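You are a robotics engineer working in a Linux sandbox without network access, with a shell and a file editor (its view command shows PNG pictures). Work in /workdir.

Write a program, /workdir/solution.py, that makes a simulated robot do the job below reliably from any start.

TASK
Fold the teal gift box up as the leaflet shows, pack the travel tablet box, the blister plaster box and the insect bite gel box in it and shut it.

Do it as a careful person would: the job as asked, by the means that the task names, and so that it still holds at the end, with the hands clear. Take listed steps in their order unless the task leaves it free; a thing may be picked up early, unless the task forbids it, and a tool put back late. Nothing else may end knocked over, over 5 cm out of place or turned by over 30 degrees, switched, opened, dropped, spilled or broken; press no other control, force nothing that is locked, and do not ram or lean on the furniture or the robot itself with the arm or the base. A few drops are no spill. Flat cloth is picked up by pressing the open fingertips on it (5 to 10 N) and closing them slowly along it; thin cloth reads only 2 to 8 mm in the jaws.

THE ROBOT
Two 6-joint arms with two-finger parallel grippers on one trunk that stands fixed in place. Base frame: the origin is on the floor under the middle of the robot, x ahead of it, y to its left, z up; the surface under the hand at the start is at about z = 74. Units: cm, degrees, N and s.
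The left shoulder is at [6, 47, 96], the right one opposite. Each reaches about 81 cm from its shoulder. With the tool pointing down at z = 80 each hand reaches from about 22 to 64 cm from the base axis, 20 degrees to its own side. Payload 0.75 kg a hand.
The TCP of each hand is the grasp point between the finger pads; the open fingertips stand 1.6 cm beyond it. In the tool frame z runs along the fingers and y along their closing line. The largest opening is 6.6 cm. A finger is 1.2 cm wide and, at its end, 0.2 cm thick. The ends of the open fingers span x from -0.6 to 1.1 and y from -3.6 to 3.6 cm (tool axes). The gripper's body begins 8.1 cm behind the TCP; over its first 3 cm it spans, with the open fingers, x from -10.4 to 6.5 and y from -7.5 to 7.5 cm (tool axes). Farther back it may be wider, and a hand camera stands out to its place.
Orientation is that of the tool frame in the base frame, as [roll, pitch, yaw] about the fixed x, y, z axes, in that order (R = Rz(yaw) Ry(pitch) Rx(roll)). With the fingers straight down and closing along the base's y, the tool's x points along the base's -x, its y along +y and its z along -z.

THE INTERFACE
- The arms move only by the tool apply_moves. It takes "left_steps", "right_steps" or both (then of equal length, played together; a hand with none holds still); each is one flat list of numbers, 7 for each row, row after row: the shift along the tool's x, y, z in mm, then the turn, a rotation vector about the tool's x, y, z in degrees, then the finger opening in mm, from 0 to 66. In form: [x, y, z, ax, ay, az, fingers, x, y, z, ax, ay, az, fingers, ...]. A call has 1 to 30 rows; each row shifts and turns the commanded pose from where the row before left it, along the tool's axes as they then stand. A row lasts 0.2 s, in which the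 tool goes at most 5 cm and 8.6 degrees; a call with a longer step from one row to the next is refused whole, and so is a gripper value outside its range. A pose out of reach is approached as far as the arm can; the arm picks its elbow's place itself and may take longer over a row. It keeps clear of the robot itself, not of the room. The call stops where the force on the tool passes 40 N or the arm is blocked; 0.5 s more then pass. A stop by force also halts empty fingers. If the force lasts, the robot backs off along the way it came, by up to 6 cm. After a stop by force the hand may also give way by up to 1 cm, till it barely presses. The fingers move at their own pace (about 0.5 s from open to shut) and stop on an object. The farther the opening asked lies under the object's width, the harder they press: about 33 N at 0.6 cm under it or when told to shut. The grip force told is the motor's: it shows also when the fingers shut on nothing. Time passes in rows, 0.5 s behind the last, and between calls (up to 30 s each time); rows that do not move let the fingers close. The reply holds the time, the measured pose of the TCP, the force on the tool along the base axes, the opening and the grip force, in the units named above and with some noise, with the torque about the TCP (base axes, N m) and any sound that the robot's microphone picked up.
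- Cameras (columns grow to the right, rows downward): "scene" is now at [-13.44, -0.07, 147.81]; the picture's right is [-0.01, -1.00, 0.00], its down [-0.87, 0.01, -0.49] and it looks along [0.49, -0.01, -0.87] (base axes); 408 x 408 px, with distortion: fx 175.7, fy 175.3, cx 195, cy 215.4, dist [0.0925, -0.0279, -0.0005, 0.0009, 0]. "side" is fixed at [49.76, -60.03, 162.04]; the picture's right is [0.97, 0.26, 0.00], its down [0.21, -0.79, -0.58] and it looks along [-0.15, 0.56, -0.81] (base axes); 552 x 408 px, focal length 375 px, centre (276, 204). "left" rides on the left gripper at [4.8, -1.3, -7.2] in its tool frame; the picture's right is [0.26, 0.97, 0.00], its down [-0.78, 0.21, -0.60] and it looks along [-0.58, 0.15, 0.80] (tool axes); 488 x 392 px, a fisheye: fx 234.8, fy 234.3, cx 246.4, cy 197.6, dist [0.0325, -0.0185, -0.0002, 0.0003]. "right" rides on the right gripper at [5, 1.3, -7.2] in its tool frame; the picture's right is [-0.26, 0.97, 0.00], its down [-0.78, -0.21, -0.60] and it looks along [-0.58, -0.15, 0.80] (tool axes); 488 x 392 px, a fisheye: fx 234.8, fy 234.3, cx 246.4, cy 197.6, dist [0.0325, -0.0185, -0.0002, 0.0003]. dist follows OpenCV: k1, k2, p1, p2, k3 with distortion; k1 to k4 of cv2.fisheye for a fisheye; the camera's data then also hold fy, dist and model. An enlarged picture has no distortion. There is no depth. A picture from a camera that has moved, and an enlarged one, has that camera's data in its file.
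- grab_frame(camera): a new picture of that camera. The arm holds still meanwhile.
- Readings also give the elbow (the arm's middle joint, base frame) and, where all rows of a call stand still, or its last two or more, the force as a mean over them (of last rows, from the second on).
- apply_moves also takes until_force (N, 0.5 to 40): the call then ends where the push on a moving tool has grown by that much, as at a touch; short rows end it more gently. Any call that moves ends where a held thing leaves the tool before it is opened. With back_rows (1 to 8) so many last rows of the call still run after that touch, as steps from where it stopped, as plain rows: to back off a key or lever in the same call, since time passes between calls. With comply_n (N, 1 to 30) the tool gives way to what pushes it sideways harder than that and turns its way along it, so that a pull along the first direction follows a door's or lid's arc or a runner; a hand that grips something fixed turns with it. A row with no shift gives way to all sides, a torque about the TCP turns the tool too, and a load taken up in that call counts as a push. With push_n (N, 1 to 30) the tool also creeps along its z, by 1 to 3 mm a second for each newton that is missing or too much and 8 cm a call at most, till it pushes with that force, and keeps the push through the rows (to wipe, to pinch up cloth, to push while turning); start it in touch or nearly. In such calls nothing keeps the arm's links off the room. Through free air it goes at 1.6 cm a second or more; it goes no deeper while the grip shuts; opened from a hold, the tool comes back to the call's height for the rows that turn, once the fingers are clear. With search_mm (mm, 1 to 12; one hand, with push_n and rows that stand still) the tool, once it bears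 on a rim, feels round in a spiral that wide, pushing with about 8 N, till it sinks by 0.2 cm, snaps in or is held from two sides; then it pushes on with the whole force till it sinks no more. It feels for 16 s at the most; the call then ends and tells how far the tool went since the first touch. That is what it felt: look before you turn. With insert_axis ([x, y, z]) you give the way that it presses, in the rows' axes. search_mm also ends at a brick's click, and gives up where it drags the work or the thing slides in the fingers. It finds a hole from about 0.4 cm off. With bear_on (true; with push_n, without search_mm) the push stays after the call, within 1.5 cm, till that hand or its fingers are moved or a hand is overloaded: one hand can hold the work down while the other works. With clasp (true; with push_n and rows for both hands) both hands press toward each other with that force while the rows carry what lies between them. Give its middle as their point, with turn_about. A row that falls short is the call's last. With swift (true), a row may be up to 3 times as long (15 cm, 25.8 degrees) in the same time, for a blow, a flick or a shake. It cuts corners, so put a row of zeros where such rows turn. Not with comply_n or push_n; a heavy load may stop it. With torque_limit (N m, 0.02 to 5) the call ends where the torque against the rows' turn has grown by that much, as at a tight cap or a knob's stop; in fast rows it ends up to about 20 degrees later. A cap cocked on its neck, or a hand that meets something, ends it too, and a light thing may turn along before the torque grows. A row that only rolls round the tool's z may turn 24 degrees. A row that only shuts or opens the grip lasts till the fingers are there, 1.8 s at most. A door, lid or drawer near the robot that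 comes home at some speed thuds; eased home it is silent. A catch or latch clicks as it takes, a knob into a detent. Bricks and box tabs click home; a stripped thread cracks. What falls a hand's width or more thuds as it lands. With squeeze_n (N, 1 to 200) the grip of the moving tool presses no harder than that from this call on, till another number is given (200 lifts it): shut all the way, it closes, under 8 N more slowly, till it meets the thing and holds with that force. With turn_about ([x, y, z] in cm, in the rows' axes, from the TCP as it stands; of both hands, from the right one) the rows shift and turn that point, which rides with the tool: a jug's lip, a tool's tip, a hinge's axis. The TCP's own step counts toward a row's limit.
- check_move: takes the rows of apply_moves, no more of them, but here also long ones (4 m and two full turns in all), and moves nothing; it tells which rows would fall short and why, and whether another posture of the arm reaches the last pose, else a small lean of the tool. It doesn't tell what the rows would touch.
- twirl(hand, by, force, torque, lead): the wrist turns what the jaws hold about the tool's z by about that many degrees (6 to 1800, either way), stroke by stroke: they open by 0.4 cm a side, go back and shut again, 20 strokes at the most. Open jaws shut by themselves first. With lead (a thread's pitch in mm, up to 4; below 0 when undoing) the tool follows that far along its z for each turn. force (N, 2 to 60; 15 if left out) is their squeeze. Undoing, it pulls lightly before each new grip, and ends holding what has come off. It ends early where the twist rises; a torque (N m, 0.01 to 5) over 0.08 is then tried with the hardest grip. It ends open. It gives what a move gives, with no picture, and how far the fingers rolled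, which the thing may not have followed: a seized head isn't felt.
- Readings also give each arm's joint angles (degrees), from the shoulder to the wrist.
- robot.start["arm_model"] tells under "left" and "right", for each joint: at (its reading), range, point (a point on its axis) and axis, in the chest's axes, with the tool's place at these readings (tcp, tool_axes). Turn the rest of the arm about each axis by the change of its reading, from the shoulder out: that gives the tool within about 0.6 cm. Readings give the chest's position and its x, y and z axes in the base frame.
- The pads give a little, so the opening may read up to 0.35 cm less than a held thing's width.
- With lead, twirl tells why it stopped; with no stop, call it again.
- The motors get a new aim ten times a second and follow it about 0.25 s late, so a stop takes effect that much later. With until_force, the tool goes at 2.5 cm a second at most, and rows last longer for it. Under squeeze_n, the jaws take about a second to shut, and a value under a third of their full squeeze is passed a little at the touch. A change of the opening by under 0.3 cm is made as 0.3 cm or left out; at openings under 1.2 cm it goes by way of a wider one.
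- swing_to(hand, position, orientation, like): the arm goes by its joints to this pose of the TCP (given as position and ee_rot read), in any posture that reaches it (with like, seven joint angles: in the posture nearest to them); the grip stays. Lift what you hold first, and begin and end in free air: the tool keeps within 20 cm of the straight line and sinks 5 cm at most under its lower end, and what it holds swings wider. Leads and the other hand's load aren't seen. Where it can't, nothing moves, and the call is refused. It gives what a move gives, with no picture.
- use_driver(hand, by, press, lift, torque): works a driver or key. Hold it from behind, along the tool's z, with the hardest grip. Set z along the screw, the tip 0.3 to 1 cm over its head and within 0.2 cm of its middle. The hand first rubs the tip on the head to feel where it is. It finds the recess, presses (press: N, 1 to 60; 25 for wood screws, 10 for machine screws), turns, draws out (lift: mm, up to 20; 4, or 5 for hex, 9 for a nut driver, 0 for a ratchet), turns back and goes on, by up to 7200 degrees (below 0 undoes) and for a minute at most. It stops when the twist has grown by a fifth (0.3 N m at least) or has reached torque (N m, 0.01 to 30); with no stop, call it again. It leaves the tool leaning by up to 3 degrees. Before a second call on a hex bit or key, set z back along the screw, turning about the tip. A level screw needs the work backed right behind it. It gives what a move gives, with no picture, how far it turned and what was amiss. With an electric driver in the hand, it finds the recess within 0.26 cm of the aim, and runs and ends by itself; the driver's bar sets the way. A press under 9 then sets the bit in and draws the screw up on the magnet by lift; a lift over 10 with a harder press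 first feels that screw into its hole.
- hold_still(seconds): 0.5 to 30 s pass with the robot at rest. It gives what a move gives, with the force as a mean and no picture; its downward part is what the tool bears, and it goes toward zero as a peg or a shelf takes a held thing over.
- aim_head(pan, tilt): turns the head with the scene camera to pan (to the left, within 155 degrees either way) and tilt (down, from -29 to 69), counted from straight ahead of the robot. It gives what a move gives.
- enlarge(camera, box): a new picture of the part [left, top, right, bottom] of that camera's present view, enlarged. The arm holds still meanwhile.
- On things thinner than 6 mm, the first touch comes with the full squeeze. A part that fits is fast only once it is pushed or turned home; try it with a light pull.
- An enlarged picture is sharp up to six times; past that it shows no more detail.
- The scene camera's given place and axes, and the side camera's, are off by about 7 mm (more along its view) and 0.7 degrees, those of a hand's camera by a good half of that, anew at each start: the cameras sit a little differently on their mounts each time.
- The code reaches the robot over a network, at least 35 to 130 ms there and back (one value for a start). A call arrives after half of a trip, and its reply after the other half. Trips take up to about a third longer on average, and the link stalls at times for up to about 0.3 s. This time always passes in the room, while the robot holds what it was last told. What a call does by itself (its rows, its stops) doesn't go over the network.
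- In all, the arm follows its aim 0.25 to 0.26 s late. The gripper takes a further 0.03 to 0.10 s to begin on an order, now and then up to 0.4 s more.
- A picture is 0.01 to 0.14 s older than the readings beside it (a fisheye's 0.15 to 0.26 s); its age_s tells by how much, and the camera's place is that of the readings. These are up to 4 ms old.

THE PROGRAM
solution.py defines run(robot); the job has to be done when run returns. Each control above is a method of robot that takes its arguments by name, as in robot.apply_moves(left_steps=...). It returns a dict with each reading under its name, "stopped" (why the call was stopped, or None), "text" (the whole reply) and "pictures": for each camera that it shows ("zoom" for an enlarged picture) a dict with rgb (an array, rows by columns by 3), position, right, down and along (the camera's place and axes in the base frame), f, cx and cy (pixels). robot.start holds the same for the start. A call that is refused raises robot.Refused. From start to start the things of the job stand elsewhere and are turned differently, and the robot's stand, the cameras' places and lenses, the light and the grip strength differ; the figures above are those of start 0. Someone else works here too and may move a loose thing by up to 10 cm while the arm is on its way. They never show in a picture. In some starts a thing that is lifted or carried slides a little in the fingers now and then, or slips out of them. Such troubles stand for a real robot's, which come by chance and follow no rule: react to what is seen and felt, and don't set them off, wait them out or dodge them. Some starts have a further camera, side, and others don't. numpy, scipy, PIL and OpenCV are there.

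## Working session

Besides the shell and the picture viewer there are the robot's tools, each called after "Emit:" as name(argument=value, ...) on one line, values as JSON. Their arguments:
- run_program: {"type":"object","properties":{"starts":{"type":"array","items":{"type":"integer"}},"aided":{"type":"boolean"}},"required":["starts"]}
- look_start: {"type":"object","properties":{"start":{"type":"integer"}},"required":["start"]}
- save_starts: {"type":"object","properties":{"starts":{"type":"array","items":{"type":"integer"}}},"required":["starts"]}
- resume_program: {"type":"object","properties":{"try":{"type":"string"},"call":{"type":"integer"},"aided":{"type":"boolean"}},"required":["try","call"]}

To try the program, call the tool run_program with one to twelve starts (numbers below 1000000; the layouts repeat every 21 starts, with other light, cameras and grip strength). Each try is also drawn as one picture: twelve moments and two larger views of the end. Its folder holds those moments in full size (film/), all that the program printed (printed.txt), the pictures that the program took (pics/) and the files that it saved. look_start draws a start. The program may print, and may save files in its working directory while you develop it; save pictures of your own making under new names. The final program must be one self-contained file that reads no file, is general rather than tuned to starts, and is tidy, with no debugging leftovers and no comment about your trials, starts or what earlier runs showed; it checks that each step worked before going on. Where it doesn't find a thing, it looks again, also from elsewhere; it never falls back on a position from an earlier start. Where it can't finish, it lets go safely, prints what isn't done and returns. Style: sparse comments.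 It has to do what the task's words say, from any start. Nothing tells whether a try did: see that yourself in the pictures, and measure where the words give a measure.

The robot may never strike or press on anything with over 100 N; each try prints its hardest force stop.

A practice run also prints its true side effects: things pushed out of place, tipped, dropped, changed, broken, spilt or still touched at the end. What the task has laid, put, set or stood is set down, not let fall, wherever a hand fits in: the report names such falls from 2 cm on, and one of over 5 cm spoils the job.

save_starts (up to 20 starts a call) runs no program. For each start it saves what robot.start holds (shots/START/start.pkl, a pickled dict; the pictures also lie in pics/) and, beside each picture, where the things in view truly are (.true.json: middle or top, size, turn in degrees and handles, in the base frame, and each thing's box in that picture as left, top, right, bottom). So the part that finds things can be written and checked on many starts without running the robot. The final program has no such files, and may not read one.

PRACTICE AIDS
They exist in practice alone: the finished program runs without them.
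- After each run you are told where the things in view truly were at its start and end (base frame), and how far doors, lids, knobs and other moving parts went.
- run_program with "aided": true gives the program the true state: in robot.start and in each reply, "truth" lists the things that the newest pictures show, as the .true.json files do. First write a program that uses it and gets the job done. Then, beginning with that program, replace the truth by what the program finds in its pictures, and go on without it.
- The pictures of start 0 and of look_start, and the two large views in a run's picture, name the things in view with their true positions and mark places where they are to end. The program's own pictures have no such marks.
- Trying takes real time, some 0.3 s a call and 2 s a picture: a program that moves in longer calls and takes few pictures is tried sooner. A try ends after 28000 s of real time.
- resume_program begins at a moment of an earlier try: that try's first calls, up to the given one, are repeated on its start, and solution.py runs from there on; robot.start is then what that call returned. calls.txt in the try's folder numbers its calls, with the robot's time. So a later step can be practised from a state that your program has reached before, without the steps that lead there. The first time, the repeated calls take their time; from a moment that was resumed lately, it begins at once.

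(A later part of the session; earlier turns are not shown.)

```bash
cd /workdir && cat dev/d_fold.py
```

```text
# ---------------------------------------------------------------- moves on the card

class Crease:
    """Tool poses in the plane across a crease: points are (outward, up), a positive tilt leans over the box."""

    def __init__(self, box, origin, out, along, lean, camera):
        self.origin, self.out, self.along = box.at(*origin, 0), box.dir(*out, 0), box.dir(*along, 0)
        self.lean, self.camera = lean, camera

    def pose(self, point, tilt, width, finger, force=(0, 0)):
        """Puts the outer fingertip (1), the inner one (-1) or their middle (0) at that point."""
        across = self.out * cos(tilt) + Z * sin(tilt)
        down = self.out * sin(tilt) - Z * cos(tilt)
        R = tool_frame(down * cos(self.lean) - self.along * sin(self.lean), self.along * self.camera)
        tip = (self.origin + self.out * point[0] + Z * point[1] - finger * across * (width / 2 + 0.07)
               - down * 0.49 * abs(sin(self.lean)))
        return Pose(tip, R, width, self.out * force[0] + Z * force[1])

    def tip(self, pose, finger):
        """Where a fingertip is in that pose."""
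        across = pose.R[:, 1] * np.sign(pose.R[:, 1] @ self.out)
        point = pose.tip + finger * across * (pose.width / 2 + 0.07) - self.origin
        return vec(point @ self.out, point[2] - 0.49 * abs(sin(self.lean)))

    def span(self, inner, outer, force):
        """Puts both fingertips at given points."""
        gap = np.asarray(outer) - inner
        return self.pose(inner, atan2(gap[1], gap[0]), np.linalg.norm(gap) - 0.14, -1, force)


def on_wall(wall, roll, radius):
    """A point on the inner wall's back, seen from the front crease."""
    return (polar(4.8, wall) + polar(0.7, wall + np.clip(roll - 22, 0, 90)) + polar(radius, wall + roll)
            + polar(0.2, wall + roll - 90) + [0, 0.15])


def leaning(arm, tip, tilt, width=0.0):
    radial = unit((tip - arm.shoulder) * [1, 1, 0])
    return Pose(tip + Z * 0.49 * sin(tilt), tool_frame(radial * sin(tilt) - Z * cos(tilt), -radial), width)


def track(arm, points, margin=6):
    """The most upright poses in which the arm reaches all those points, or None."""
    for tilt in range(5, 51, 5):
        poses = [leaning(arm, point, tilt) for point in points]
        if all(arm.reaches(pose, margin) for pose in poses):
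            return poses


class Folder:
    """The moves that work the card."""

    def clear(self, *arms, height=11):
        self.rig.move({a: [a.aim.moved(force=0 * Z),
                           a.aim.moved(Z * max(0, TABLE + height - a.aim.tip[2]), force=0 * Z)] for a in arms})

    def park(self, *arms, shift=0):
        arms = [a for a in arms if a.aim is not a.park or np.any(shift)]
        if arms:
            self.clear(*arms)
            self.rig.travel(*[(a, a.park.moved(shift) if np.any(shift) else a.park) for a in arms])

    def hover(self, arm, pose, height):
        self.clear(arm, height=height)
        self.rig.travel((arm, within_reach(arm, pose.moved(Z * max(0, TABLE + height - pose.tip[2]), force=0 * Z), 2)))

    def approach(self, arm, pose, height=11, above=1.2):
        self.hover(arm, pose, height)
        if not self.held():
            self.confirm()
        self.rig.go(arm, pose.moved(Z * above, force=0 * Z), learn=True)
        self.rig.settle(arm)

    def held(self):
        return any(a.aim.force.any() for a in self.rig.arms.values())

    def rub(self, tracks, press):
        """Presses shut fingertips on something and slides it along."""
        rig = self.rig
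        rig.move({a: [t[0].moved(Z)] for a, t in tracks.items()}, learn=True)
        rig.move({a: [t[0], t[0].moved(force=-press * Z)] for a, t in tracks.items()}, 0.4)
        rig.move({a: [p.moved(force=press * (0.45 * unit(p.tip - q.tip + 1e-6) - Z)) for q, p in zip(t, t[1:])]
                  for a, t in tracks.items()}, 0.8)
        rig.move({a: [a.pose().moved(force=-4 * Z), a.pose().moved(Z)] for a in tracks}, 0.5)

    def drag(self, goal):
        """Slides the flat blank, with both hands where it has to turn."""
        start = self.box
        stages = [start.placed(start.c + 1.1 * t * (goal.c - start.c), start.yaw + 1.3 * t * wrap(goal.yaw - start.yaw))
                  for t in np.linspace(0, 1, 6)]

        def first(arm, spots):
            ways = ([box.at(u, v, CARD) for box in stages] for u, v in spots)
            return next(filter(None, (track(arm, w) for w in ways if min(p[0] for p in w) > self.table.edge + 2.5)), None)

        tracks = {self.front: first(self.front, [(u, v) for v in (-10, -5) for u in (0, 5, -5)]),
                  self.back: first(self.back, [(u, v) for v in (19, 23, 15) for u in (0, 5, -5)])}
        if not all(tracks.values()):
            stages = [start.placed(box.c + t * X * 2, start.yaw) for t, box in zip(np.linspace(0, 1, 6), stages)]
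            arm = min(tracks, key=lambda a: np.linalg.norm(a.shoulder - start.c))
            tracks = {arm: first(arm, [(u, v) for v in (3, -3) for u in (0, -5)])}
            if not tracks[arm]:
                raise Failed('the blank is out of reach')
        self.rig.travel(*[(a, t[0].moved(5 * Z)) for a, t in tracks.items()])
        self.confirm(1.0)
        self.rub(tracks, 14)
        self.box = stages[4]

    def holding(self, arm, v, lean):
        side = 1 if arm is self.back else -1
        R = tool_frame(self.box.dir(0, -side * sin(lean), -cos(lean)), self.box.dir(1, 0, 0))
        return Pose(self.box.at(0, v, CARD + 0.1), R, 0)

    def hold(self, arm, v, lean):
        pose = self.holding(arm, v, lean)
        self.approach(arm, pose)
        self.rig.go(arm, pose, pose.moved(force=-27 * Z), step=0.6)

    def slide(self, arm, centre):
        """Moves the box along with the hand that holds it."""
        shift = centre - self.box.c
        force = -12 * Z + 4 * unit(shift)
        self.rig.go(arm, arm.aim.moved(force=force), arm.aim.moved(shift, force=force),
                    arm.aim.moved(shift, force=-25 * Z), step=0.8)
        self.box = self.box.placed(centre, self.box.yaw)

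    def swivel(self, arm, v, turn):
        """Turns the box about the hand that holds it."""
        pivot, spot = self.holder.pose().tip * [1, 1, 0], self.box.at(0, v, CARD)
        poses = track(arm, [pivot + rot(Z * (turn + np.sign(turn)) * t) @ (spot - pivot) for t in np.linspace(0, 1, 4)])
        if poses:
            self.hover(arm, poses[0], 9)
            firm = self.holder.aim.moved((self.holder.pose().tip - self.holder.aim.tip) * [1, 1, 0])
            self.rig.go(self.holder, firm.moved(force=-9 * Z), step=0.6)
            self.rub({arm: poses}, 16)
            self.rig.go(self.holder, firm, step=0.6)
            self.park(arm)

    def side_crease(self, side, v, lean, camera=-1):
        return Crease(self.box, (8.65 * side, v), (side, 0), (0, 1), lean, camera)

    def front_crease(self, v=-7.65, lean=4):
        return Crease(self.box, (0, v), (0, -1), (1, 0), lean, 1)

    def back_crease(self, v=7.65, lean=0):
        return Crease(self.box, (0, v), (0, 1), (1, 0), lean, 1)

    def prise(self, arm, crease, length, top, bite=0.0, rest=0.0):
        """One tip presses inside a flat crease, the other squeezes the panel's edge and lifts it; returns how far."""
        rig, bite, ahead = self.rig, bite + 0.07 * (self.attempt % 4), np.interp(rest, [2, 10], [0, 20])
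        down = crease.pose((length + 0.5, 0), -3, min(6.55, length + 2.4), 1)
        self.approach(arm, down)
        rig.go(arm, down, down.moved(force=-6 * Z), step=0.4)
        level = crease.tip(arm.pose(), -1)[1] - 0.1

        def spanning(angle, gap, slide=0.0):
            edge = polar(length, angle) + [outer - length - gap, level - 0.2]
            ease = np.interp(np.linalg.norm(arm.force), [29, 36], [0, 0.25]) * (angle > 24)
            pose = crease.span((inner + slide, level), edge, (-10, -24) if slide else (-4, -16))
            return pose.moved(crease.out * (ease - bite) * (slide > 0), width=pose.width - 0.6 * slide)

        inner, outer = (crease.tip(arm.pose(), finger)[0] for finger in (-1, 1))
        for gap in (0, 0.4, 0.4, 0.4, 0.4):
            rig.go(arm, *[spanning(0, gap)] * 2, step=0.6, squeeze_n=16)
            before, (inner, outer) = outer, (crease.tip(arm.pose(), finger)[0] for finger in (-1, 1))
            if gap and (arm.grip > 5 or before - outer < 0.12):
                break
        self.note('close', arm, crease)
        lifted, slide = 0, np.clip(-0.3 - 0.6 * inner, 0.35, 0.6)
        for angles in ((0, 0, 1, 3, 6, 9, 12), (15, 18, 21), (24, (top - ahead) * 0.85), (top - ahead,)):
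            rig.go(arm, *[spanning(a, 0.55, slide) for a in angles], step=0.6, squeeze_n=16)
            self.note('prised', arm, crease)
            if arm.grip < 2:
                break
            lifted = angles[-1] + ahead
        loose = arm.aim = arm.pose().moved(width=arm.width + 0.4, force=-12 * Z)
        rig.go(arm, loose, loose.moved(0.3 * Z, force=0 * Z), loose.moved(Z + 0.5 * crease.out, force=0 * Z),
               step=0.9, squeeze_n=200)
        return lifted

    def feel(self, arm, way, force, reach):
        """Creeps that way until the hand bears on something; returns how far it went."""
        start, gone = arm.aim, 0
        for _ in range(6):
            self.rig.go(arm, *[start.moved(way * (gone + 0.12), force=way * force)] * 2, step=0.5)
            before, gone = gone, (arm.pose().tip - start.tip) @ way
            if gone - before < 0.12 or gone > reach:
                break
        self.note('feel %.2f' % gone)
        return gone

    def push_side(self, arm, side, rest, top=156):
        """Swings a side that stands ajar over with the outer finger, so far that it springs back to upright."""
        rig, crease = self.rig, self.side_crease(side, 3.6, 28 if side < 0 else 16)
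        under = np.clip(4.8 * sin(rest) - 0.2, 0.3, 1.1)

        def arc(angle, force, off=0.0):
            if angle < 75:
                point = polar(4.8, angle) - polar(np.interp(angle, [rest, 75], [under, 1.15]), 75)
            else:
                point = polar(np.interp(angle, [90, 135], [3.65, 4]), angle) + polar(0.15, angle - 90)
            return crease.pose(point + [off + 0.07, 0.05], np.interp(angle, [90, 150], [-8, -3]), 6, 1,
                               polar(force, max(angle, 50) + 90))

        self.approach(arm, arc(rest, 0, 1.3), above=1.5)
        rig.go(arm, arc(rest, 0, 1.3), arc(rest, 0, 0.3), step=0.5, learn=True)
        off = np.clip(0.3 - self.feel(arm, -crease.out, 6, 0.8), -0.5, 0.4)
        rig.go(arm, *[arc(a, np.interp(a, [30, 60, 135], [7, 6, 9]), off * min(1, 2 - a / 75))
                      for a in np.linspace(rest, 135, 19)[1:]], step=0.6)
        self.note('pushed', arm, crease)
        for force in (11, 15, 19, 23, 26, 28):
            tip = crease.tip(arm.pose(), 1)
            angle = atan2(tip[1] - 0.35, tip[0]) % 360
            if angle > top:
                break
            aim = crease.pose(tip + polar(0.25, angle + 100), -3, 6, 1, polar(force, max(angle + 105, 255)))
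            rig.go(arm, aim, aim, step=0.5)
        else:
            self.note('prebear %.0f' % angle, arm, crease)
            rig.bear_down(arm, 27)
        self.note('bear %.0f' % angle, arm, crease)
        rig.go(arm, *[arc(a, 0).moved(Z * (top - a) / 30) for a in np.linspace(top - 5, 65, 5)], step=1.2)

    def sweep_ear(self, arm, side, end):
        """Sweeps an ear round with one fingertip, low down so as not to tip the side over."""
        box, top = self.box, 182 if end > 0 else 177 - 2 * side
        wall, start = min(box.angles['side', side], 90), min(box.angles['ear', side, end], 60) - 22
        R = tool_frame(box.dir(0, -end * sin(22), -cos(22)), box.dir(0, -end, 0))

        def arc(angle, lift=0.0):
            height = np.interp(angle, [60, 135], [1.5, 3.3])
            gap = np.interp(angle, [-40, 0, 45, 90, 135, 170], [0.5, 0.15, 0.45, 0.6, 0.85, 0.85])
            width = np.interp(angle, [-50, 0], [5.2, 3.0])
            along, inward = polar(4.0, angle) + polar(gap, angle - 90)
            u = 8.65 + (height + (angle > 100)) * cos(wall) - inward - width / 2 - 0.07
            return Pose(box.at(side * u, end * (7.3 + along), height + 0.2 + lift), R, width)

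        self.approach(arm, arc(start), above=0.3)
        self.rig.go(arm, *[arc(a) for a in np.linspace(start, top, 15)], step=0.8)
        self.note('ear', arm)
        self.box = box.bent({('ear', side, end): 90})
        self.rig.go(arm, *[arc(a, (top - a) / 40) for a in np.linspace(top, 95, 4)], step=1.2)

    def nudge(self, arm, side):
        """Sets a side upright again."""
        crease = self.side_crease(side, -3, -25, 1)
        beside = crease.pose((2.4, 3.6), 8, 4.5, 1)
        self.approach(arm, beside, above=0.3)
        self.rig.go(arm, beside, crease.pose((-0.1, 3.6), 8, 4.5, 1, (-3, 0)), step=0.5)
        self.note('nudge', arm, crease)
        self.rig.go(arm, crease.pose((1.0, 3.6), 8, 4.5, 1), step=0.3)
        self.box = self.box.bent({('side', side): 86})

    def roll_front(self, arm):
        """Raises the front wall and curls the inner wall over the ears."""
        rig, crease, angles = self.rig, self.front_crease(), self.box.angles
        wall, roll = max(angles['front'], 0), angles['top'] + angles['inner']

        def under(wall, roll, depth, force):
            point = on_wall(wall, roll, 4.5) - polar(depth, 78) - [0.15, 0]
            return crease.pose(np.maximum(point, [-9, 0.1]), -38, 0, -1, polar(force, 150))

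        def behind(wall, roll, radius, width, force):
            return crease.pose(on_wall(wall, roll, radius), -38, width, -1, polar(force, wall + roll + 80))

        def astride(roll, lift=0.0):
            radius, height, force = (np.interp(roll, [70, 100, 128, 150, 156], values) for values in (
                (1.8, 1.8, 2.2, 3.8, 3.85), (4.2, 3, 2.6, 1.85, 1.55), (9, 11, 11, 6, 5)))
            return crease.span(on_wall(89, roll, radius) + [0, lift], (0.25, height), (0, 0 if lift else -force))

        def outside(wall, off, tilt):
            return crease.pose(polar(4.8, wall) - polar(1.1, max(wall, 75)) + [0.2 + off, 0], tilt, 6.6, 1, (-4, 0))

        rise = [behind(a, max(b, roll), *rest) for a, b, *rest in (
            (70, 32, 2.0, 6.2, 3), (90, 28, 1.6, 6.2, 5), (90, 50, 1.7, 6.2, 10), (90, 70, 1.8, 5.5, 12),
            (89, 88, 1.8, 4.2, 12))]
        if roll > 72:
            self.approach(arm, outside(wall, 1.3, -8))
            rig.go(arm, outside(wall, 1.3, -8), *[outside(a, 0, -8) for a in np.linspace(wall, 89, 5)],
                   outside(89, 0, np.interp(roll, [70, 120], [-46, -25])), step=0.6)
            self.note('outside', arm, crease)
            rise = [astride(min(roll, 100), 0.8), astride(min(roll, 100))]
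        elif wall > 30:
            self.approach(arm, behind(wall, roll, 2.0, 5, 0).moved(1.5 * crease.out + 0.5 * Z), above=0.6)
        else:
            start = under(wall, roll, 0.9, 0)
            self.approach(arm, start.moved(1.2 * crease.out), above=0.6)
            rig.go(arm, start.moved(1.2 * crease.out), start.moved(0.3 * crease.out), step=0.5, learn=True)
            self.feel(arm, -crease.out, 5, 0.6)
            lift = [under(max(a, wall), b, depth, 3) for a, b, depth in ((5, 22, 0.8), (15, 33, 1.0), (28, 45, 1.4))
                    if a + b > wall + roll]
            rig.go(arm, *lift, behind(50, 38, 2.8, 3, 3), *rise, astride(100), step=0.6)
            self.note('raised', arm, crease)
            # This first stroke levers the ears into the inner wall's way; easing off lets them spring back.
            rig.go(arm, *[pose.moved(force=0 * Z) for pose in rise[::-1]], step=1.0)
        self.box = self.box.bent({'front': 52, 'top': 40, 'inner': 30})
        inward = -crease.out * min(0.15 + 0.1 * self.attempt, 0.4)
        rig.go(arm, *rise, astride(105).moved(inward), astride(119).moved(inward), step=0.5)
        self.note('tuck', arm, crease)
        if crease.tip(arm.pose(), -1)[1] > 4.45 or crease.tip(arm.pose(), 1)[0] > 1.1:
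            raise Stopped('the inner wall sticks on the ears')
        rig.go(arm, *[astride(a) for a in (128, 139, 150, 156)], step=0.4)
        self.note('tucked', arm, crease)

    def straddle_front(self, arm):
        pose = self.front_crease().pose((1, 1.5), 0, 4.4, 1)
        self.approach(arm, pose, above=4.5)
        self.rig.go(arm, pose, step=0.8)

    def seat_front(self, arm):
        """Squeezes the rolled wall and rocks the hand, to lift the tabs over the base and then into their slots."""
        rig, crease = self.rig, self.front_crease()
        height = 1.5 - np.clip(arm.pose().tip[2] - arm.aim.tip[2], -0.2, 0.4)

        def rock(tilt, force):
            pose = crease.pose((0.15, height), tilt, np.clip(arm.width - 0.4, 1, 2), 1, (0, -force))
            rig.go(arm, pose.moved(width=0), step=0.4)
            self.note('seat %d' % tilt, arm, crease)
            return arm.width

        if not any(0.6 < rock(tilt, 2) < 1.3 for tilt in (2, -4, -9, -14, -19)):
            raise Stopped('the inner wall does not come upright')
        for tilt, force in ((-8, 2), (0, 10), (7, 20), (13, 22)):
            rock(tilt, force)
            if tilt > 2 and 'click' in rig.heard:
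                break
        rig.go(arm, *[arm.pose().moved(width=3.5)] * 2)
        self.box = self.box.bent(ROLLED)

    def press_ridge(self, arm):
        """Presses the rolled wall home, with a fingertip near each tab."""
        pose = Crease(self.box, (0, -7.15), (1, 0), (0, 1), 0, -1).pose((0, 5.15), 0, 6, 0)
        self.approach(arm, pose)
        self.rig.go(arm, pose, pose.moved(force=-22 * Z), step=0.4)
        self.rig.bear_down(arm, 24)
        self.note('ridge', arm)

    def expect_card(self, arm):
        if not 0.08 < arm.width < 1.3:
            raise Stopped('the card is not in the jaws')

    def swing_back(self, arm):
        """Takes the flap, draws the back wall up by it and lowers it again to where it will rest."""
        rig, start = self.rig, self.box.angles['back']
        flap = np.clip(self.box.angles['flap'], 17 if start < 8 else -15, 70)

        def pinch(slope, width, pull=0):
            tilt = min(max(flap, 42) - 90 + slope, 18)
            point = polar(19.12, slope) + polar(2.2, tilt + 90 if slope > start else slope + flap) + [0, 0.15]
            crease = self.back_crease(lean=np.interp(slope, [35, 88], [0, 30]))
            return crease.pose(point, tilt, width, 0, polar(pull, slope + 20))

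        ready = pinch(start, 2.2 if flap < 35 and start < 8 else 4)
        self.approach(arm, ready.moved(-3 * ready.R[:, 2]), above=0.3)
        rig.go(arm, ready, *[pinch(start, 0)] * 3, step=0.5)
        self.note('pinched %.2f' % arm.width, arm)
        self.expect_card(arm)
        rig.go(arm, *[pinch(a, 0, 9) for a in np.linspace(start + 4, 87, 10)], step=1.2)
        self.note('lifted', arm)
        rig.go(arm, *[pinch(a, 0, 3) for a in np.linspace(87, 36, 7)], step=1.5)
        self.note('lowered', arm)
        self.let_go(arm)

    def let_go(self, arm):
        loose = arm.aim.moved(width=2.2, force=0 * Z)
        self.rig.go(arm, loose, loose, loose.moved(-4 * loose.R[:, 2]))

    def at_wing(self, side, raised, point, turn, width):
        """A hand that points down the lid from its end; the point is (outward, off the lid) from the wing's crease."""
        R, p = self.box.bent({'back': self.box.angles['back'] + raised}).frames()['lid']
        return Pose(R @ vec(side * (8.2 + point[0]), 22.9, point[1]) + p,
                    tool_frame(-R @ Y, R @ vec(side * cos(turn), 0, sin(turn))), width)

    def come_along(self, arm, pose):
        ready = pose.moved(-4 * pose.R[:, 2])
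        self.hover(arm, pose.moved(-9 * pose.R[:, 2]), 12)
        self.rig.go(arm, ready, learn=True)
        self.rig.settle(arm)
        self.rig.go(arm, pose, step=0.8, learn=True)

    def twist_wing(self, arm, side):
        """Pinches a wing's end and turns it up about its crease."""
        rig, rest, lift = self.rig, self.box.angles['wing', side], max(0, 37 - self.box.angles['back'])

        def pinch(angle, width):
            return self.at_wing(side, lift * min((angle - rest) / 40, 1), polar(3.0, angle), angle, width)

        self.come_along(arm, pinch(rest, 5))
        rig.go(arm, *[pinch(rest, 0)] * 4, step=0.5)
        self.note('pinched %.2f' % arm.width, arm)
        self.expect_card(arm)
        self.box = self.box.bent({('wing', side): 25})
        rig.go(arm, *[pinch(a, 0) for a in np.linspace(rest, 122, 10)])
        self.note('twisted %.2f' % arm.width, arm)
        self.expect_card(arm)
        self.box = self.box.bent({('wing', side): 63})
        loose = self.at_wing(side, 0, polar(3.2, 65), 65, 2.5)
        rig.go(arm, *[pinch(a, 0) for a in (110, 95, 80, 65)], pinch(65, 2.5), loose,
               loose.moved(-9 * loose.R[:, 2] + 4 * Z))

    def crimp_wing(self, arm, side):
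        """Squeezes a raised wing flat on to the lid, with one finger under the lid."""
        rig, rest = self.rig, self.box.angles['wing', side]

        def span(under, over, raised):
            gap = over - under
            return self.at_wing(side, raised, (under + over) / 2, atan2(gap[1], gap[0]) + 90, np.linalg.norm(gap))

        def folded(angle):
            under = vec(np.interp(angle, [60, 90, 130], [-2.2, -4.2, -3.4]), -0.15)
            return span(under, polar(np.interp(angle, [90, 150], [3.9, 3.5]), angle) + polar(0.2, angle - 90), 4)

        edge = polar(3.9, rest)
        under, over = vec(edge[0] - 4.2, -0.15), edge + [1.1, 0]
        self.come_along(arm, span(under, over, -4))
        rig.go(arm, span(under, over, 4), *[folded(a) for a in (rest, 90, 105, 120, 140, 160)],
               *[folded(172).moved(width=0)] * 3, step=0.8)
        self.note('crimped %.2f' % arm.width, arm)
        if 0.36 < arm.width < 1.3:
            self.box = self.box.bent({('wing', side): 97})
        loose = span(vec(-1.5, -1), vec(0.2, 5.3), 0)
        rig.go(arm, folded(130), folded(100).moved(width=5.8), loose, loose.moved(-9 * loose.R[:, 2]), step=1.2)

    def twist_flap(self, arm):
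        """Pinches the flap and bends it a little past square, so that it keeps some spring to hold the lid."""
        rig, slope, rest = self.rig, self.box.angles['back'], self.box.angles['flap']

        def pinch(angle, width, lead=0):
            wall = slope - np.interp(angle, [50, 100], [0, slope - 20])
            point = polar(19.12, wall) + polar(1.9, wall + angle) + [0, 0.15]
            return self.back_crease().pose(point, wall + angle + lead - 90, width, 0)

        self.come_along(arm, pinch(rest, 5))
        rig.go(arm, *[pinch(rest, 0)] * 4, step=0.5)
        self.note('pinched %.2f' % arm.width, arm)
        self.expect_card(arm)
        rig.go(arm, *[pinch(a, 0, 8) for a in np.linspace(rest, 99, 8)])
        self.note('twisted %.2f' % arm.width, arm)
        rig.go(arm, *[pinch(a, 0) for a in (90, 70, 50)])
        self.let_go(arm)

    def anchor(self, arm):
        pose = self.front_crease().pose((-0.35, 5.1), -44, 0, 1)
        self.approach(arm, pose)
        self.rig.go(arm, pose, pose.moved(force=-22 * Z), step=0.6)

    def on_lid(self, wall, force=0, off=0.0):
        """The pose of a shut hand against the lid's end."""
        point = polar(19.12, wall) + [off, 0.15] + polar(0.15, wall - 45) - polar(1.8, np.clip(wall, 78, 90))
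        return self.back_crease().pose(np.maximum(point, [-99, 0.3]), -38, 0, -1, polar(force, 168))

    def over_back(self, lid, force=0, backing=0):
        """One fingertip on the lid, the other behind the back wall."""
        inner = vec(0, 4.95) + polar(4.6, 90 + lid) + polar(0.15, lid)
        outer = vec(np.interp(lid, [45, 58], [1.1, 0.15]), np.interp(lid, [45, 58], [4.8, 4.1]))
        if lid < 45:
            outer = inner + polar(np.interp(lid, [0, 45], [3, 5.6]), -38)
        return self.back_crease().span(inner, outer, polar(force, 180 + min(lid + 15, 90)) - [backing, 0])

    def lower_lid(self):
        """Raises the back wall and brings the lid over until its wings are inside."""
        rig, arm = self.rig, self.back
        wall, lid = self.box.angles['back'], self.box.angles['lid']

        def behind(angle, off, force):
            return self.back_crease().pose(polar(4.2, angle) + polar(0.2, angle - 90) + [off, 0],
                                           max(angle - 134, -66), 5, 1, polar(force, angle + 90))

        if wall + lid < 86:
            self.hover(arm, self.on_lid(wall + lid - 4, 0, 4.5), 16)
            rig.go(arm, self.on_lid(wall + lid - 4, 0, 4.5), self.on_lid(wall + lid - 4, 0, 1.5))
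            rig.go(arm, *[self.on_lid(a, 3) for a in np.linspace(wall + lid, 90, 7)], step=1.2)
            self.note('up', arm)
            rig.go(arm, self.over_back(0, 5), step=1.2)
            rig.go(arm, *[self.over_back(a, 5) for a in (20, 40, 50)], step=0.7)
        else:
            self.hover(arm, behind(wall, 5, 0), 11)
            rig.go(arm, behind(wall, 5, 0), behind(wall, 2, 0))
            rig.go(arm, *[behind(a, 0, 5) for a in np.linspace(wall, 90, 5)], step=0.6)
            self.note('behind', arm)
        rig.go(arm, self.over_back(58, 3, 2), step=0.7)
        self.note('lowered', arm, self.back_crease())

    def tuck_flap(self):
        """Straddles the lid's end, bends the flap in and takes the lid down, while the other hand backs the box up."""
        rig, front, back = self.rig, self.front, self.back
        crease = self.front_crease(lean=15)

        def astride(slope, flap, force):
            corner = vec(-15.3 - miss, 4.95) + polar(14.32, slope)
            inner = corner - polar(2.5, slope) + polar(0.15, slope + 90)
            outer = corner + polar(2.9, slope - flap) + polar(0.2, slope - flap + 90)
            return crease.span(inner, outer, polar(force, slope - flap - 90) + polar(2, slope - 90))

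        miss = 0
        first = astride(27, 36, 0)
        rig.go(front, front.aim.moved(force=0 * Z), front.aim.moved(4 * crease.out + Z, force=0 * Z),
               first.moved(7 * crease.out + 4 * Z), first.moved(-crease.out + 4 * Z))
        rig.go(front, first, step=0.6)
        self.note('first', front, crease)
        for slope, flap, force in ((26, 60, 2), (24, 80, 5), (22, 95, 7), (20, 103, 8), (18, 103, 8), (13.5, 103, 8)):
            rig.move({front: [astride(slope, flap, force)], back: [self.over_back(58, 0, 1 + 0.8 * force)]}, 0.4)
            lag = (crease.tip(front.pose(), 1) - crease.tip(front.aim, 1))[0]
            lag += (self.back_crease().tip(back.pose(), 1) - self.back_crease().tip(back.aim, 1))[0]
            self.note(f'f{slope} {flap} {lag - miss:.2f}', front, crease)
            miss = np.clip(0.3 * miss + 0.7 * lag, -0.8, 0.8)

        def flat(height, force):
            return crease.pose((-3.4, height), -14, 5, -1, (0, -force))

        rig.move({front: [flat(7.7, 3)], back: [self.over_back(58, 0, 3)]}, 0.6)
        self.note('open', front, crease)
        rig.go(front, flat(5.9, 6), step=0.4)
        self.note('down', front, crease)
        rig.go(back, back.aim.moved(force=0 * Z), back.aim.moved(Z - crease.out, force=0 * Z), step=0.4)

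    def press_rim(self):
        """Presses the lid's edge down and feels whether it has come flush with the front wall."""
        crease = self.front_crease()
        pose = crease.pose((-0.6, 5.05), 0, 1.8, 1)
        self.approach(self.front, pose, above=2.5)
        self.rig.go(self.front, pose, pose.moved(force=-26 * Z), step=0.4)
        self.note('rim', self.front, crease)
        self.flush = crease.tip(self.front.pose(), 1)[1] < 5.6
```

```bash
cd /workdir && cat dev/d_pack.py dev/c_eyes.py dev/c_box.py; ls runs/079_start1040 runs/079_start1040/film; cat dev/lk.py
```

```text
# ---------------------------------------------------------------- moves on the cartons

LEAN = 22


def gripping(point, axis, lean, width):
    """Jaws across a carton that lies along that axis, the hand leaning back toward the axis."""
    return Pose(point + Z * (0.55 + 0.49 * abs(sin(lean))), tool_frame(-Z * cos(lean) - axis * sin(lean), axis), width)


def graspable(arm, point, axis, lean):
    pose = gripping(point, axis, lean, 6.6)
    return arm.reaches(pose, 3) and arm.reaches(pose.moved(7 * Z), 3)


class Packer:
    """The moves that shift the cartons."""

    def nearer_arm(self, carton):
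        return min(self.rig.arms.values(), key=lambda a: np.linalg.norm(a.shoulder - carton.c))

    def grasp(self, arm, carton, leans):
        axes = sorted((carton.axis, -carton.axis), key=lambda a: a @ (carton.c - arm.shoulder))
        return next(((a, lean) for lean in leans for a in axes if graspable(arm, carton.c, a, lean)), None)

    def draw_in(self, arm, carton):
        """Slides a carton to an easier reach with a fingertip on its top."""
        top = carton.c + Z * carton.size[2]
        way = (arm.shoulder - top) * [1, 1, 0]
        way *= np.clip(np.linalg.norm(way) - 52, -8, 12) / np.linalg.norm(way)
        strokes = (track(arm, [top + 0.6 * unit(way) + t * way for t in np.linspace(0, share, 4)], margin)
                   for margin in (6, 2) for share in (1, 0.6, 0.3))
        poses = next(filter(None, strokes), None)
        if not poses:
            raise Failed('the %s is out of reach' % carton.name)
        self.hover(arm, poses[0].moved(width=6.6), 8)
        self.confirm_carton(arm, carton)
        self.rub({arm: poses}, 7)

    def pick(self, arm, carton, axis, lean):
        rig = self.rig
        for limit in (6, 2):
            self.hover(arm, gripping(carton.c, axis, lean, 6.6), 8)
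            if self.confirm_carton(arm, carton, limit) < 2:
                break
        width = carton.size[1] + 1.4 if np.linalg.norm(carton.c - self.box.c) < 8 else 6.6
        pose = gripping(carton.c, carton.axis * np.sign(carton.axis @ axis), lean, width)
        rig.go(arm, pose.moved(2.5 * Z), learn=True)
        rig.settle(arm)
        rig.go(arm, pose, step=0.6, learn=True)
        for _ in range(5):
            before = arm.width
            rig.go(arm, *[pose.moved(width=0)] * 3, step=0.5, squeeze_n=10)
            if before - arm.width < 0.1:
                break
        self.note('picked w=%s g=%s' % (arm.width, arm.grip), arm)
        self.check_grip(arm, carton)
        self.carrying = arm, pose

    def check_grip(self, arm, carton):
        if not 1.2 < arm.width < carton.size[1] + 0.4:
            self.carrying = None
            raise Stopped('the %s is not in the jaws' % carton.name)

    def set_down(self, arm, pose):
        rig, pose = self.rig, pose.moved(width=0)
        rig.go(arm, pose, pose.moved(force=-2 * Z), step=0.6)
        self.note('put', arm)
        self.carrying = None
        loose = pose.moved(width=arm.width + 0.7)
        rig.go(arm, loose, loose, loose, loose.moved(2.5 * Z), step=0.6, squeeze_n=200)

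    def put(self, arm, carton, point, axis, lean, height):
        rig, pose = self.rig, gripping(point, axis, lean, 0)
        self.hover(arm, pose, height)
        self.check_grip(arm, carton)
        rig.go(arm, pose.moved(2.5 * Z), learn=True)
        rig.settle(arm)
        self.check_grip(arm, carton)
        carton.c, carton.axis = point, axis
        self.set_down(arm, pose)

    def spread(self, arm):
        """Pushes two packed cartons apart with both fingertips, which also squares them."""
        def between(u):
            return Crease(self.box, (u, 0.3), (0, -1), (1, 0), 12, 1).pose((0, 0.9), 0, 5, 0)

        self.approach(arm, between(self.gap), above=2.5)
        self.rig.go(arm, *map(between, (self.gap, -1.55, -1.55, 1.85, 1.85, 0)), step=0.5)
        self.note('spread', arm)

    def draw_off(self, arm, side):
        """Slides a packed carton inward with one fingertip while the other holds the side wall back."""
        crease = self.side_crease(side, 0.3, -25, 1)

        def opened(reach, press):
            return crease.span((-reach, 2.05), (-1.3, 2.6), (0, -press))

        self.approach(arm, opened(2.9, 0), above=4)
        self.rig.go(arm, opened(2.9, 0), opened(2.9, 8), step=0.5)
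        self.note('pressed', arm, crease)
        self.rig.go(arm, *[opened(reach, 8) for reach in np.linspace(2.9, 4.9, 6)], step=0.5)
        self.note('drawn', arm, crease)
# ---------------------------------------------------------------- looking

SURVEY = [(0, 10, 16, 0, 15, 0), (-6, 8, 10, 15, 0, -60), (2, 6, 9, 0, 35, -100), (2, 2, 10, 20, 40, -40),
          (-4, 0, 9, 10, 25, 50), (0, 8, 12, -5, 10, 90)]


def within_reach(arm, pose, margin):
    for _ in range(40):
        if arm.reaches(pose, margin):
            break
        pose = pose.moved(0.5 * unit((arm.shoulder - pose.tip) * [1, 1, 0]))
    return pose


class Eyes:
    """Finds the things and keeps track of them."""

    def scene(self, points=None, margin=0):
        """A picture from the head, enlarged round those points, with the camera's mounting error taken out."""
        if points is None:
            view = self.whole = View(self.rig.look('scene'))
        else:
            uv = self.whole.project(np.vstack([points + margin * d for d in (X, -X, Y, -Y)]))
            size = min(self.whole.rgb.shape[:2])
            half = np.clip(np.ptp(uv, axis=0).max() / 2, size / 12, size / 2)
            middle = np.clip((uv.min(0) + uv.max(0)) / 2, half, np.array(self.whole.rgb.shape[1::-1]) - half)
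            view = View(self.rig.enlarge('scene', np.r_[middle - half, middle + half]))
        view.p, view.R = view.p + self.head_shift, self.head_turn @ view.R
        return view

    def wrist(self, arm):
        view = View(self.rig.look(arm.name))
        (cp, cR), (p, R) = camera_in_tool(view, arm.reading), arm.true.pose(arm.q)
        view.p, view.R = p + R @ (cp + arm.mount[:3]), R @ rot(arm.mount[3:]) @ cR
        return view

    def box_view(self):
        return self.scene(np.vstack([MESH.place(self.box)[0], self.box.at(0, -12, 0), self.box.at(0, 27, 9)]), 4)

    def look_over(self):
        """To the head the far side has the same outline upright as flat, so a hand first looks from above."""
        self.hover(self.back, self.side_crease(-1, 3, 15).pose((0, 12), 0, 6.6, 0), 12)
        view = self.wrist(self.back)
        points = grid(np.linspace(-11, -12.2, 6), np.linspace(-1.5, 4, 20), CARD)
        rgb = view.sample(view.rgb, points @ self.box.A.T + self.box.c)
        teal = is_teal(rgb)
        self.box = self.box.bent({FAR: 10 if teal.sum() > 0.5 * (teal | (rgb.max(-1) > 70)).sum() else 85})
        self.park(self.back)
        self.look()

    def look_inside(self):
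        """Measures from above the room between the packed cartons and beside them, where the lid's wings go."""
        self.look()
        self.hover(self.front, gripping(self.box.at(0, 1, 0), self.box.dir(0, -1, 0), 5, 0), 12)
        view = self.wrist(self.front)
        self.park(self.front)
        across, red = np.arange(-8, 8, 0.1), view.rgb[..., 0]
        points = grid(across, np.linspace(-5, 5.5, 24), 2.05) @ self.box.A.T + self.box.c
        tops = view.sample(red, points) > 0.55 * np.percentile(red, 90)
        edges = np.r_[-8.1, across[tops.mean(1) > 0.1], 8.1]
        widths, middles = np.diff(edges), (edges[1:] + edges[:-1]) / 2
        widest = np.argmax(widths - np.abs(middles))
        self.gap, self.gap_width = middles[widest], widths[widest]
        self.crowded = [side for side, width in ((-1, widths[0]), (1, widths[-1])) if width < 0.75]
        self.inside_seen(edges)

    def still_there(self, carton):
        """Whether a carton covers the place in the box where it was set down."""
        view = self.scene(carton.corners(), 9)
        spots = grid(*[np.linspace(-0.3, 0.3, 12)] * 2, 1.15) * carton.size
        points = carton.c + spots @ np.array([carton.axis, np.cross(Z, carton.axis), Z])
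        return np.mean(view.sample(view.rgb[..., 0], points) > 0.6 * self.table.colour[0]) > 0.72

    def look(self):
        """Finds the box anew, with the angles of the creases that are free to move."""
        for attempt in range(5):
            picture = Silhouette(self.box_view(), self.table)
            box = picture.fit(self.box, self.free)
            if picture.fault(box) > 0.005:
                other = picture.fit(picture.search(self.box, self.box.yaw + np.arange(-15, 16, 5)), self.free)
                box = min(box, other, key=lambda b: picture.cost(b, self.box))
            self.seen(picture, box)
            if picture.fault(box) < 0.04 * (attempt + 1):
                moved, self.box = np.linalg.norm(box.c - self.box.c), box
                if moved < 4:
                    return
                continue
            if attempt:
                self.holder = None
                self.park(*self.rig.arms.values(), shift=vec(-3, 0, 3) * (attempt - 1))
            self.box = Silhouette(self.scene(), self.table).search(self.box, self.box.yaw + np.arange(-180, 180, 5))
        raise Failed('finding the gift box')

    def confirm(self, limit=0.35):
        old = self.box
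        self.look()
        if np.linalg.norm(old.c - self.box.c) > limit or abs(wrap(old.yaw - self.box.yaw)) > 4 * limit:
            raise Stopped('the box has moved')

    def overviews(self):
        """Pictures of the table from one place after another."""
        yield self.scene(), self.table.colour
        if 'side' in self.rig.cameras:
            yield View(self.rig.look('side')), None
        for arm in self.rig.arms.values():
            for x, y in ((38, 38), (48, 28), (40, 10)):
                pose = Pose(vec(x, y * np.sign(arm.shoulder[1]), TABLE + 24), arm.park.R, 6.6)
                self.rig.travel((arm, within_reach(arm, pose, 3)))
                yield self.wrist(arm), None
            self.park(arm)

    def find(self, carton):
        def close_up():
            return fit_carton(self.scene(carton.corners(), 9), carton, carton.c, 16, self.table, self.table.colour)

        if carton.c is not None and close_up():
            return
        for view, colour in self.overviews():
            if fit_carton(view, carton, vec(50, 0), 80, self.table, colour):
                self.park(*self.rig.arms.values())
                close_up()
                return
        raise Failed('finding the ' + carton.name)

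    def confirm_carton(self, arm, carton, limit=2):
        """Finds a carton with the hand that hovers over it; returns how far it lies from where it was thought to."""
        old = carton.c
        if not fit_carton(self.wrist(arm), carton, old, 12, self.table) or np.linalg.norm(old - carton.c) > limit:
            raise Stopped('the %s has moved' % carton.name)
        return np.linalg.norm(old - carton.c)

    def survey(self, arm):
        """Pictures of the blank from that hand, each with the camera pose that it shows."""
        side, shots, tips, mount = np.sign(arm.shoulder[1]), [], [], None
        for dx, dy, height, tilt_x, tilt_y, turn in SURVEY:
            down = vec(np.tan(np.radians(tilt_x)), -side * np.tan(np.radians(tilt_y)), -1)
            pose = Pose(self.box.at(0, 4, height) + [dx, side * (dy + 3), 0], tool_frame(down, rot(Z * turn * side) @ -X), 6.6)
            self.rig.travel((arm, within_reach(arm, pose, 3)))
            view = View(self.rig.look(arm.name))
            camera = camera_in_tool(view, arm.reading)
            tips += [(*ray, camera) for ray in fingertip_rays(view, arm.reading, arm.width)]
            found = fit_flat(view, self.box, 45, (1.5, 3))
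            if found:
                shots.append((arm.q, camera, *found))
        self.park(arm)
        return shots, tips

    def setup(self):
        """Finds the table and the blank, and measures the errors of the arms and the head against the blank."""
        rig = self.rig
        self.table = Table(View(rig.last['pictures']['scene']))
        for arm, end in zip(rig.arms.values(), self.table.ends[::-1]):
            y = np.sign(arm.shoulder[1]) * np.clip(abs(end) - 8, 33, 43)
            arm.park = Pose(vec(36, y, TABLE + 22), tool_frame(-Z, -X), 6.6)
            rig.swing(arm, arm.park)
        self.table = Table(self.scene())
        self.box = Silhouette(self.whole, self.table).search(Box((45, 0), 0), range(0, 360, 5))
        self.look()
        shots, tips = {}, {}
        for arm in rig.arms.values():
            def survey():
                shots[arm], tips[arm] = [], []
                found = self.survey(arm)
                self.confirm()
                shots[arm], tips[arm] = found

            self.until(lambda: len(shots.get(arm, ())) >= 4, survey, 'measuring the %s arm' % arm.name, look=lambda: None)
        view = self.box_view()
        seen = Silhouette(view, self.table).fit(self.box, [])
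        shift, turn = calibrate(shots, tips, seen.c)
        self.box = seen.placed(seen.c + shift, seen.yaw + turn)
        found = fit_flat(view, self.box, 30, (0.7, 0.6))
        if not found:
            raise Failed('measuring the head camera')
        self.head_shift, self.head_turn = found[0] - view.p, found[1] @ view.R.T
        self.table = Table(self.scene())
        self.front, self.back = list(rig.arms.values())[::self.box.flip]
        self.calibrated(shift, turn, shots, tips)
        self.look()
# ---------------------------------------------------------------- the things

def both_halves(half):
    return half + [(-u, v) for u, v in half[::-1]]


def blank_panels():
    """For each panel of the flat blank: its parent, the way out from its crease, its outline and its uncut sides."""
    panels = {
        'base': (None, None, both_halves([(8.65, -7.65), (8.65, 7.65)]), (0, 1, 2)),
        'front': ('base', (0, -1), both_halves([(8.65, -7.65), (8.65, -12.45)]), (1,)),
        'top': ('front', (0, -1), both_halves([(8.5, -12.45), (8.5, -13.15)]), (1,)),
        'inner': ('top', (0, -1), both_halves([(8.35, -13.15), (8.15, -17.63), (6.65, -17.63), (6.5, -17.87),
                                               (3.2, -17.87), (3.05, -17.63)]), ()),
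        'back': ('base', (0, 1), both_halves([(8.65, 7.65), (8.65, 12.45)]), (1,)),
        'lid': ('back', (0, 1), both_halves([(8.2, 12.45), (8.2, 26.77)]), (0, 1, 2)),
        'flap': ('lid', (0, 1), both_halves([(7.85, 26.77), (6.6, 30.7)]), ())}
    for s in (-1, 1):
        for name, parent, out, outline, uncut in (
                (('side', s), 'base', (s, 0), [(8.65, -7.3), (13.45, -7.3), (13.45, 7.3), (8.65, 7.3)], (0, 2)),
                (('ear', s, -1), ('side', s), (0, -1),
                 [(8.9, -7.3), (8.9, -13.15), (12.2, -13.15), (13.22, -11.2), (13.22, -7.3)], ()),
                (('ear', s, 1), ('side', s), (0, 1), [(8.9, 7.3), (8.9, 12.7), (12.25, 12.7), (13.3, 10.8), (13.3, 7.3)], ()),
                (('wing', s), 'lid', (s, 0),
                 [(8.2, 12.9), (9.7, 13.55), (11.0, 15.1), (12.3, 17.4), (12.3, 24.4), (8.2, 26.0)], ())):
            panels[name] = (parent, out, [(s * u, v) for u, v in outline], uncut)
    return panels


PANELS = blank_panels()
HINGES = list(PANELS)[1:]
ROLLED = {'front': 90, 'top': 88, 'inner': 92}


class Box:
    """The base's frame: u toward the robot, v toward the lid, so mirrored when the lid lies to the left."""

    def __init__(self, centre, yaw, angles=None):
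        self.c, self.yaw = vec(centre[0], centre[1], TABLE), yaw
        self.angles = dict.fromkeys(HINGES, 0.0) | (angles or {})
        self.flip = 1 if cos(yaw) < 0 else -1
        self.A = rot(Z * yaw) @ np.diag([self.flip, 1, 1])

    def at(self, *p):
        return self.c + self.A @ vec(*p)

    def dir(self, *p):
        return self.A @ vec(*p)

    def placed(self, centre, yaw):
        return Box(centre, yaw, self.angles)

    def bent(self, angles):
        return Box(self.c, self.yaw, self.angles | angles)

    def frames(self):
        """For each panel, the map from the flat blank's middle plane to the room."""
        out = {'base': (self.A, self.at(0, 0, CARD / 2))}
        for name, (parent, way, outline, _) in list(PANELS.items())[1:]:
            turn, pivot = rot(vec(way[1], -way[0], 0) * self.angles[name]), vec(*outline[0], 0)
            R, p = out[parent]
            out[name] = R @ turn, p + R @ (pivot - turn @ pivot)
        return out


class Carton:
    def __init__(self, name, size, hue):
        self.name, self.size, self.hue = name, vec(*size), hue
        self.c = self.axis = None

    def corners(self, centre=None, axis=None):
        if centre is None:
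            centre, axis = self.c, self.axis
        return np.array([centre + a * axis * self.size[0] / 2 + b * np.cross(Z, axis) * self.size[1] / 2
                         for a, b in ((1, 1), (1, -1), (-1, -1), (-1, 1))])
runs/079_start1040:
calls.txt
centre_blank.pkl
film
film.png
fold_back.pkl
fold_ears.pkl
fold_front.pkl
fold_lid.pkl
fold_sides.pkl
kinds.txt
log.txt
look01.pkl
look02.pkl
look03.pkl
look04.pkl
look05.pkl
look06.pkl
look07.pkl
look08.pkl
look09.pkl
look10.pkl
look11.pkl
look12.pkl
look13.pkl
look14.pkl
look15.pkl
look16.pkl
look17.pkl
look18.pkl
look19.pkl
look20.pkl
look21.pkl
look22.pkl
look23.pkl
look24.pkl
look25.pkl
look26.pkl
look27.pkl
look28.pkl
look29.pkl
look30.pkl
look31.pkl
look32.pkl
look33.pkl
look34.pkl
look35.pkl
look36.pkl
look37.pkl
look38.pkl
look39.pkl
look40.pkl
look41.pkl
look42.pkl
look43.pkl
look44.pkl
look45.pkl
look46.pkl
look47.pkl
look48.pkl
look49.pkl
make_room.pkl
pack.pkl
pics
printed.txt
setup.pkl
solution.py

runs/079_start1040/film:
00_0s.png
01_54s.png
02_72s.png
03_122s.png
04_197s.png
05_274s.png
06_426s.png
07_562s.png
08_697s.png
09_863s.png
10_1010s.png
11_1236s.png
import sys,pickle,cv2,numpy as np
ims=[]
for a in sys.argv[1:]:
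    r,k=a.split(':')
    if k.isdigit(): rgb=pickle.load(open(f'/workdir/runs/{r}/look{int(k):02d}.pkl','rb'))['pic']['rgb']
    else: rgb=list(pickle.load(open(f'/workdir/runs/{r}/{k}.pkl','rb'))[0][3]['rig'][3]['last']['pictures'].values())[0]['rgb']
    im=cv2.resize(np.ascontiguousarray(rgb[...,::-1]),(408,408)); cv2.putText(im,a,(4,16),0,0.5,(0,0,255),2); ims.append(im)
n=min(len(ims),3); ims+=[ims[0]*0]*(-len(ims)%n)
cv2.imwrite('/workdir/v/a.png',np.vstack([np.hstack(ims[i:i+n]) for i in range(0,len(ims),n)]))
```

```bash
cd /workdir && python3 dev/lk.py 079_start1040:37 079_start1040:38 079_start1040:39 079_start1040:40 079_start1040:41 079_start1040:49; ls runs/079_start1040/pics | tail -30; grep -n "CHECK" runs/079_start1040/log.txt; sed -n '/== fold_front/,/== fold_back/p' runs/079_start1040/log.txt | grep -v '^ *[~^]' | cut -c1-200
```

```text
580_zoom.json
580_zoom.png
581_zoom.json
581_zoom.png
585_left.json
585_left.png
590_zoom.json
590_zoom.png
618_zoom.json
618_zoom.png
621_zoom.json
621_zoom.png
630_zoom.json
630_zoom.png
633_zoom.json
633_zoom.png
642_zoom.json
642_zoom.png
645_zoom.json
645_zoom.png
655_zoom.json
655_zoom.png
658_zoom.json
658_zoom.png
667_zoom.json
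667_zoom.png
670_zoom.json
670_zoom.png
679_zoom.json
679_zoom.png
8:CHECKPOINT setup call 37
16:CHECKPOINT make_room call 100
20:CHECKPOINT centre_blank call 109
46:CHECKPOINT fold_sides call 201
63:CHECKPOINT fold_ears call 254
87:CHECKPOINT fold_front call 320
103:CHECKPOINT fold_back call 361
124:CHECKPOINT fold_lid call 429
151:CHECKPOINT pack call 532
== fold_front
held     rfe=87 F=[ 1 -3 18] e=[-0.05  0.19 -0.14]
close     (-1.67,0.21)(4.58,-0.02) w=6.12 g=13 F=[-12  14  15]
prised   IW=6 WT=6 (-0.94,0.24)(4.45,0.97) w=5.3 g=10 F=[-11  17  15]
prised   IW=11 WT=9 (-0.61,0.22)(4.33,1.64) w=5.0 g=14 F=[-15  22  18]
prised   IW=29 WT=12 (-0.53,0.33)(3.50,3.17) w=4.79 g=13 F=[-15  23  16]
prised   IW=37 (-0.42,0.34)(3.15,3.59) w=4.69 g=10 F=[-16  28  15]
nudge    FW=1 IW=12 LS=92 WT=0 (-4.36,2.72)(0.26,3.35) w=4.52 g=1 F=[ 18 -12  -8]
nudge    LS=88 RS=92 (-4.49,2.77)(0.19,3.47) w=4.59 g=4 F=[-16  12   7]
feel 0.15 IW=14
raised   FW=90 IW=33 RS=90 WT=72 lfe=90 rfe=90 (-2.46,4.81)(0.20,2.79) w=3.2 g=1 F=[-8  9 10]
tuck     IW=29 LS=90 WT=97 lfe=91 (-2.66,3.63)(0.18,2.17) w=3.06 g=1 F=[-9  8  8]
tucked   IW=57 WT=98 lfe=90 (-2.41,1.57)(0.14,1.55) w=2.41 g=3 F=[  9 -11   1]
seat 2   FW=90 IW=62 WT=96 (-2.16,1.53)(0.16,1.57) w=2.18 g=32 F=[-11  16   7]
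seat -4  FW=89 IW=90 WT=78 (-1.51,1.72)(0.16,1.60) w=1.53 g=20 F=[ 10 -10   0]
seat -9  FW=90 IW=111 WT=69 (-1.03,1.74)(0.11,1.56) w=1.02 g=32 F=[ 11 -12   1]
seat -8  IW=110 WT=70 (-0.99,1.69)(0.12,1.53) w=0.99 g=31 F=[-12  12   9]
seat 0   IW=100 WT=80 (-0.85,1.59)(0.14,1.58) w=0.85 g=27 F=[-8 12 10] heard: click, click
seat 7   IW=99 WT=82 (-0.81,1.46)(0.20,1.58) w=0.88 g=29 F=[-9 15 17]
look19 WT=88/82 IW=92/98 s-=91 s+=91 
held     FW=90 IW=98 F=[ 0  0 19] e=[ 0.01  0.08 -0.15]
ridge    IW=88 WT=91 F=[ 10 -11  26] e=[ 0.34  0.06 -0.13]
look20  
CHECKPOINT fold_front call 320
== fold_back
```

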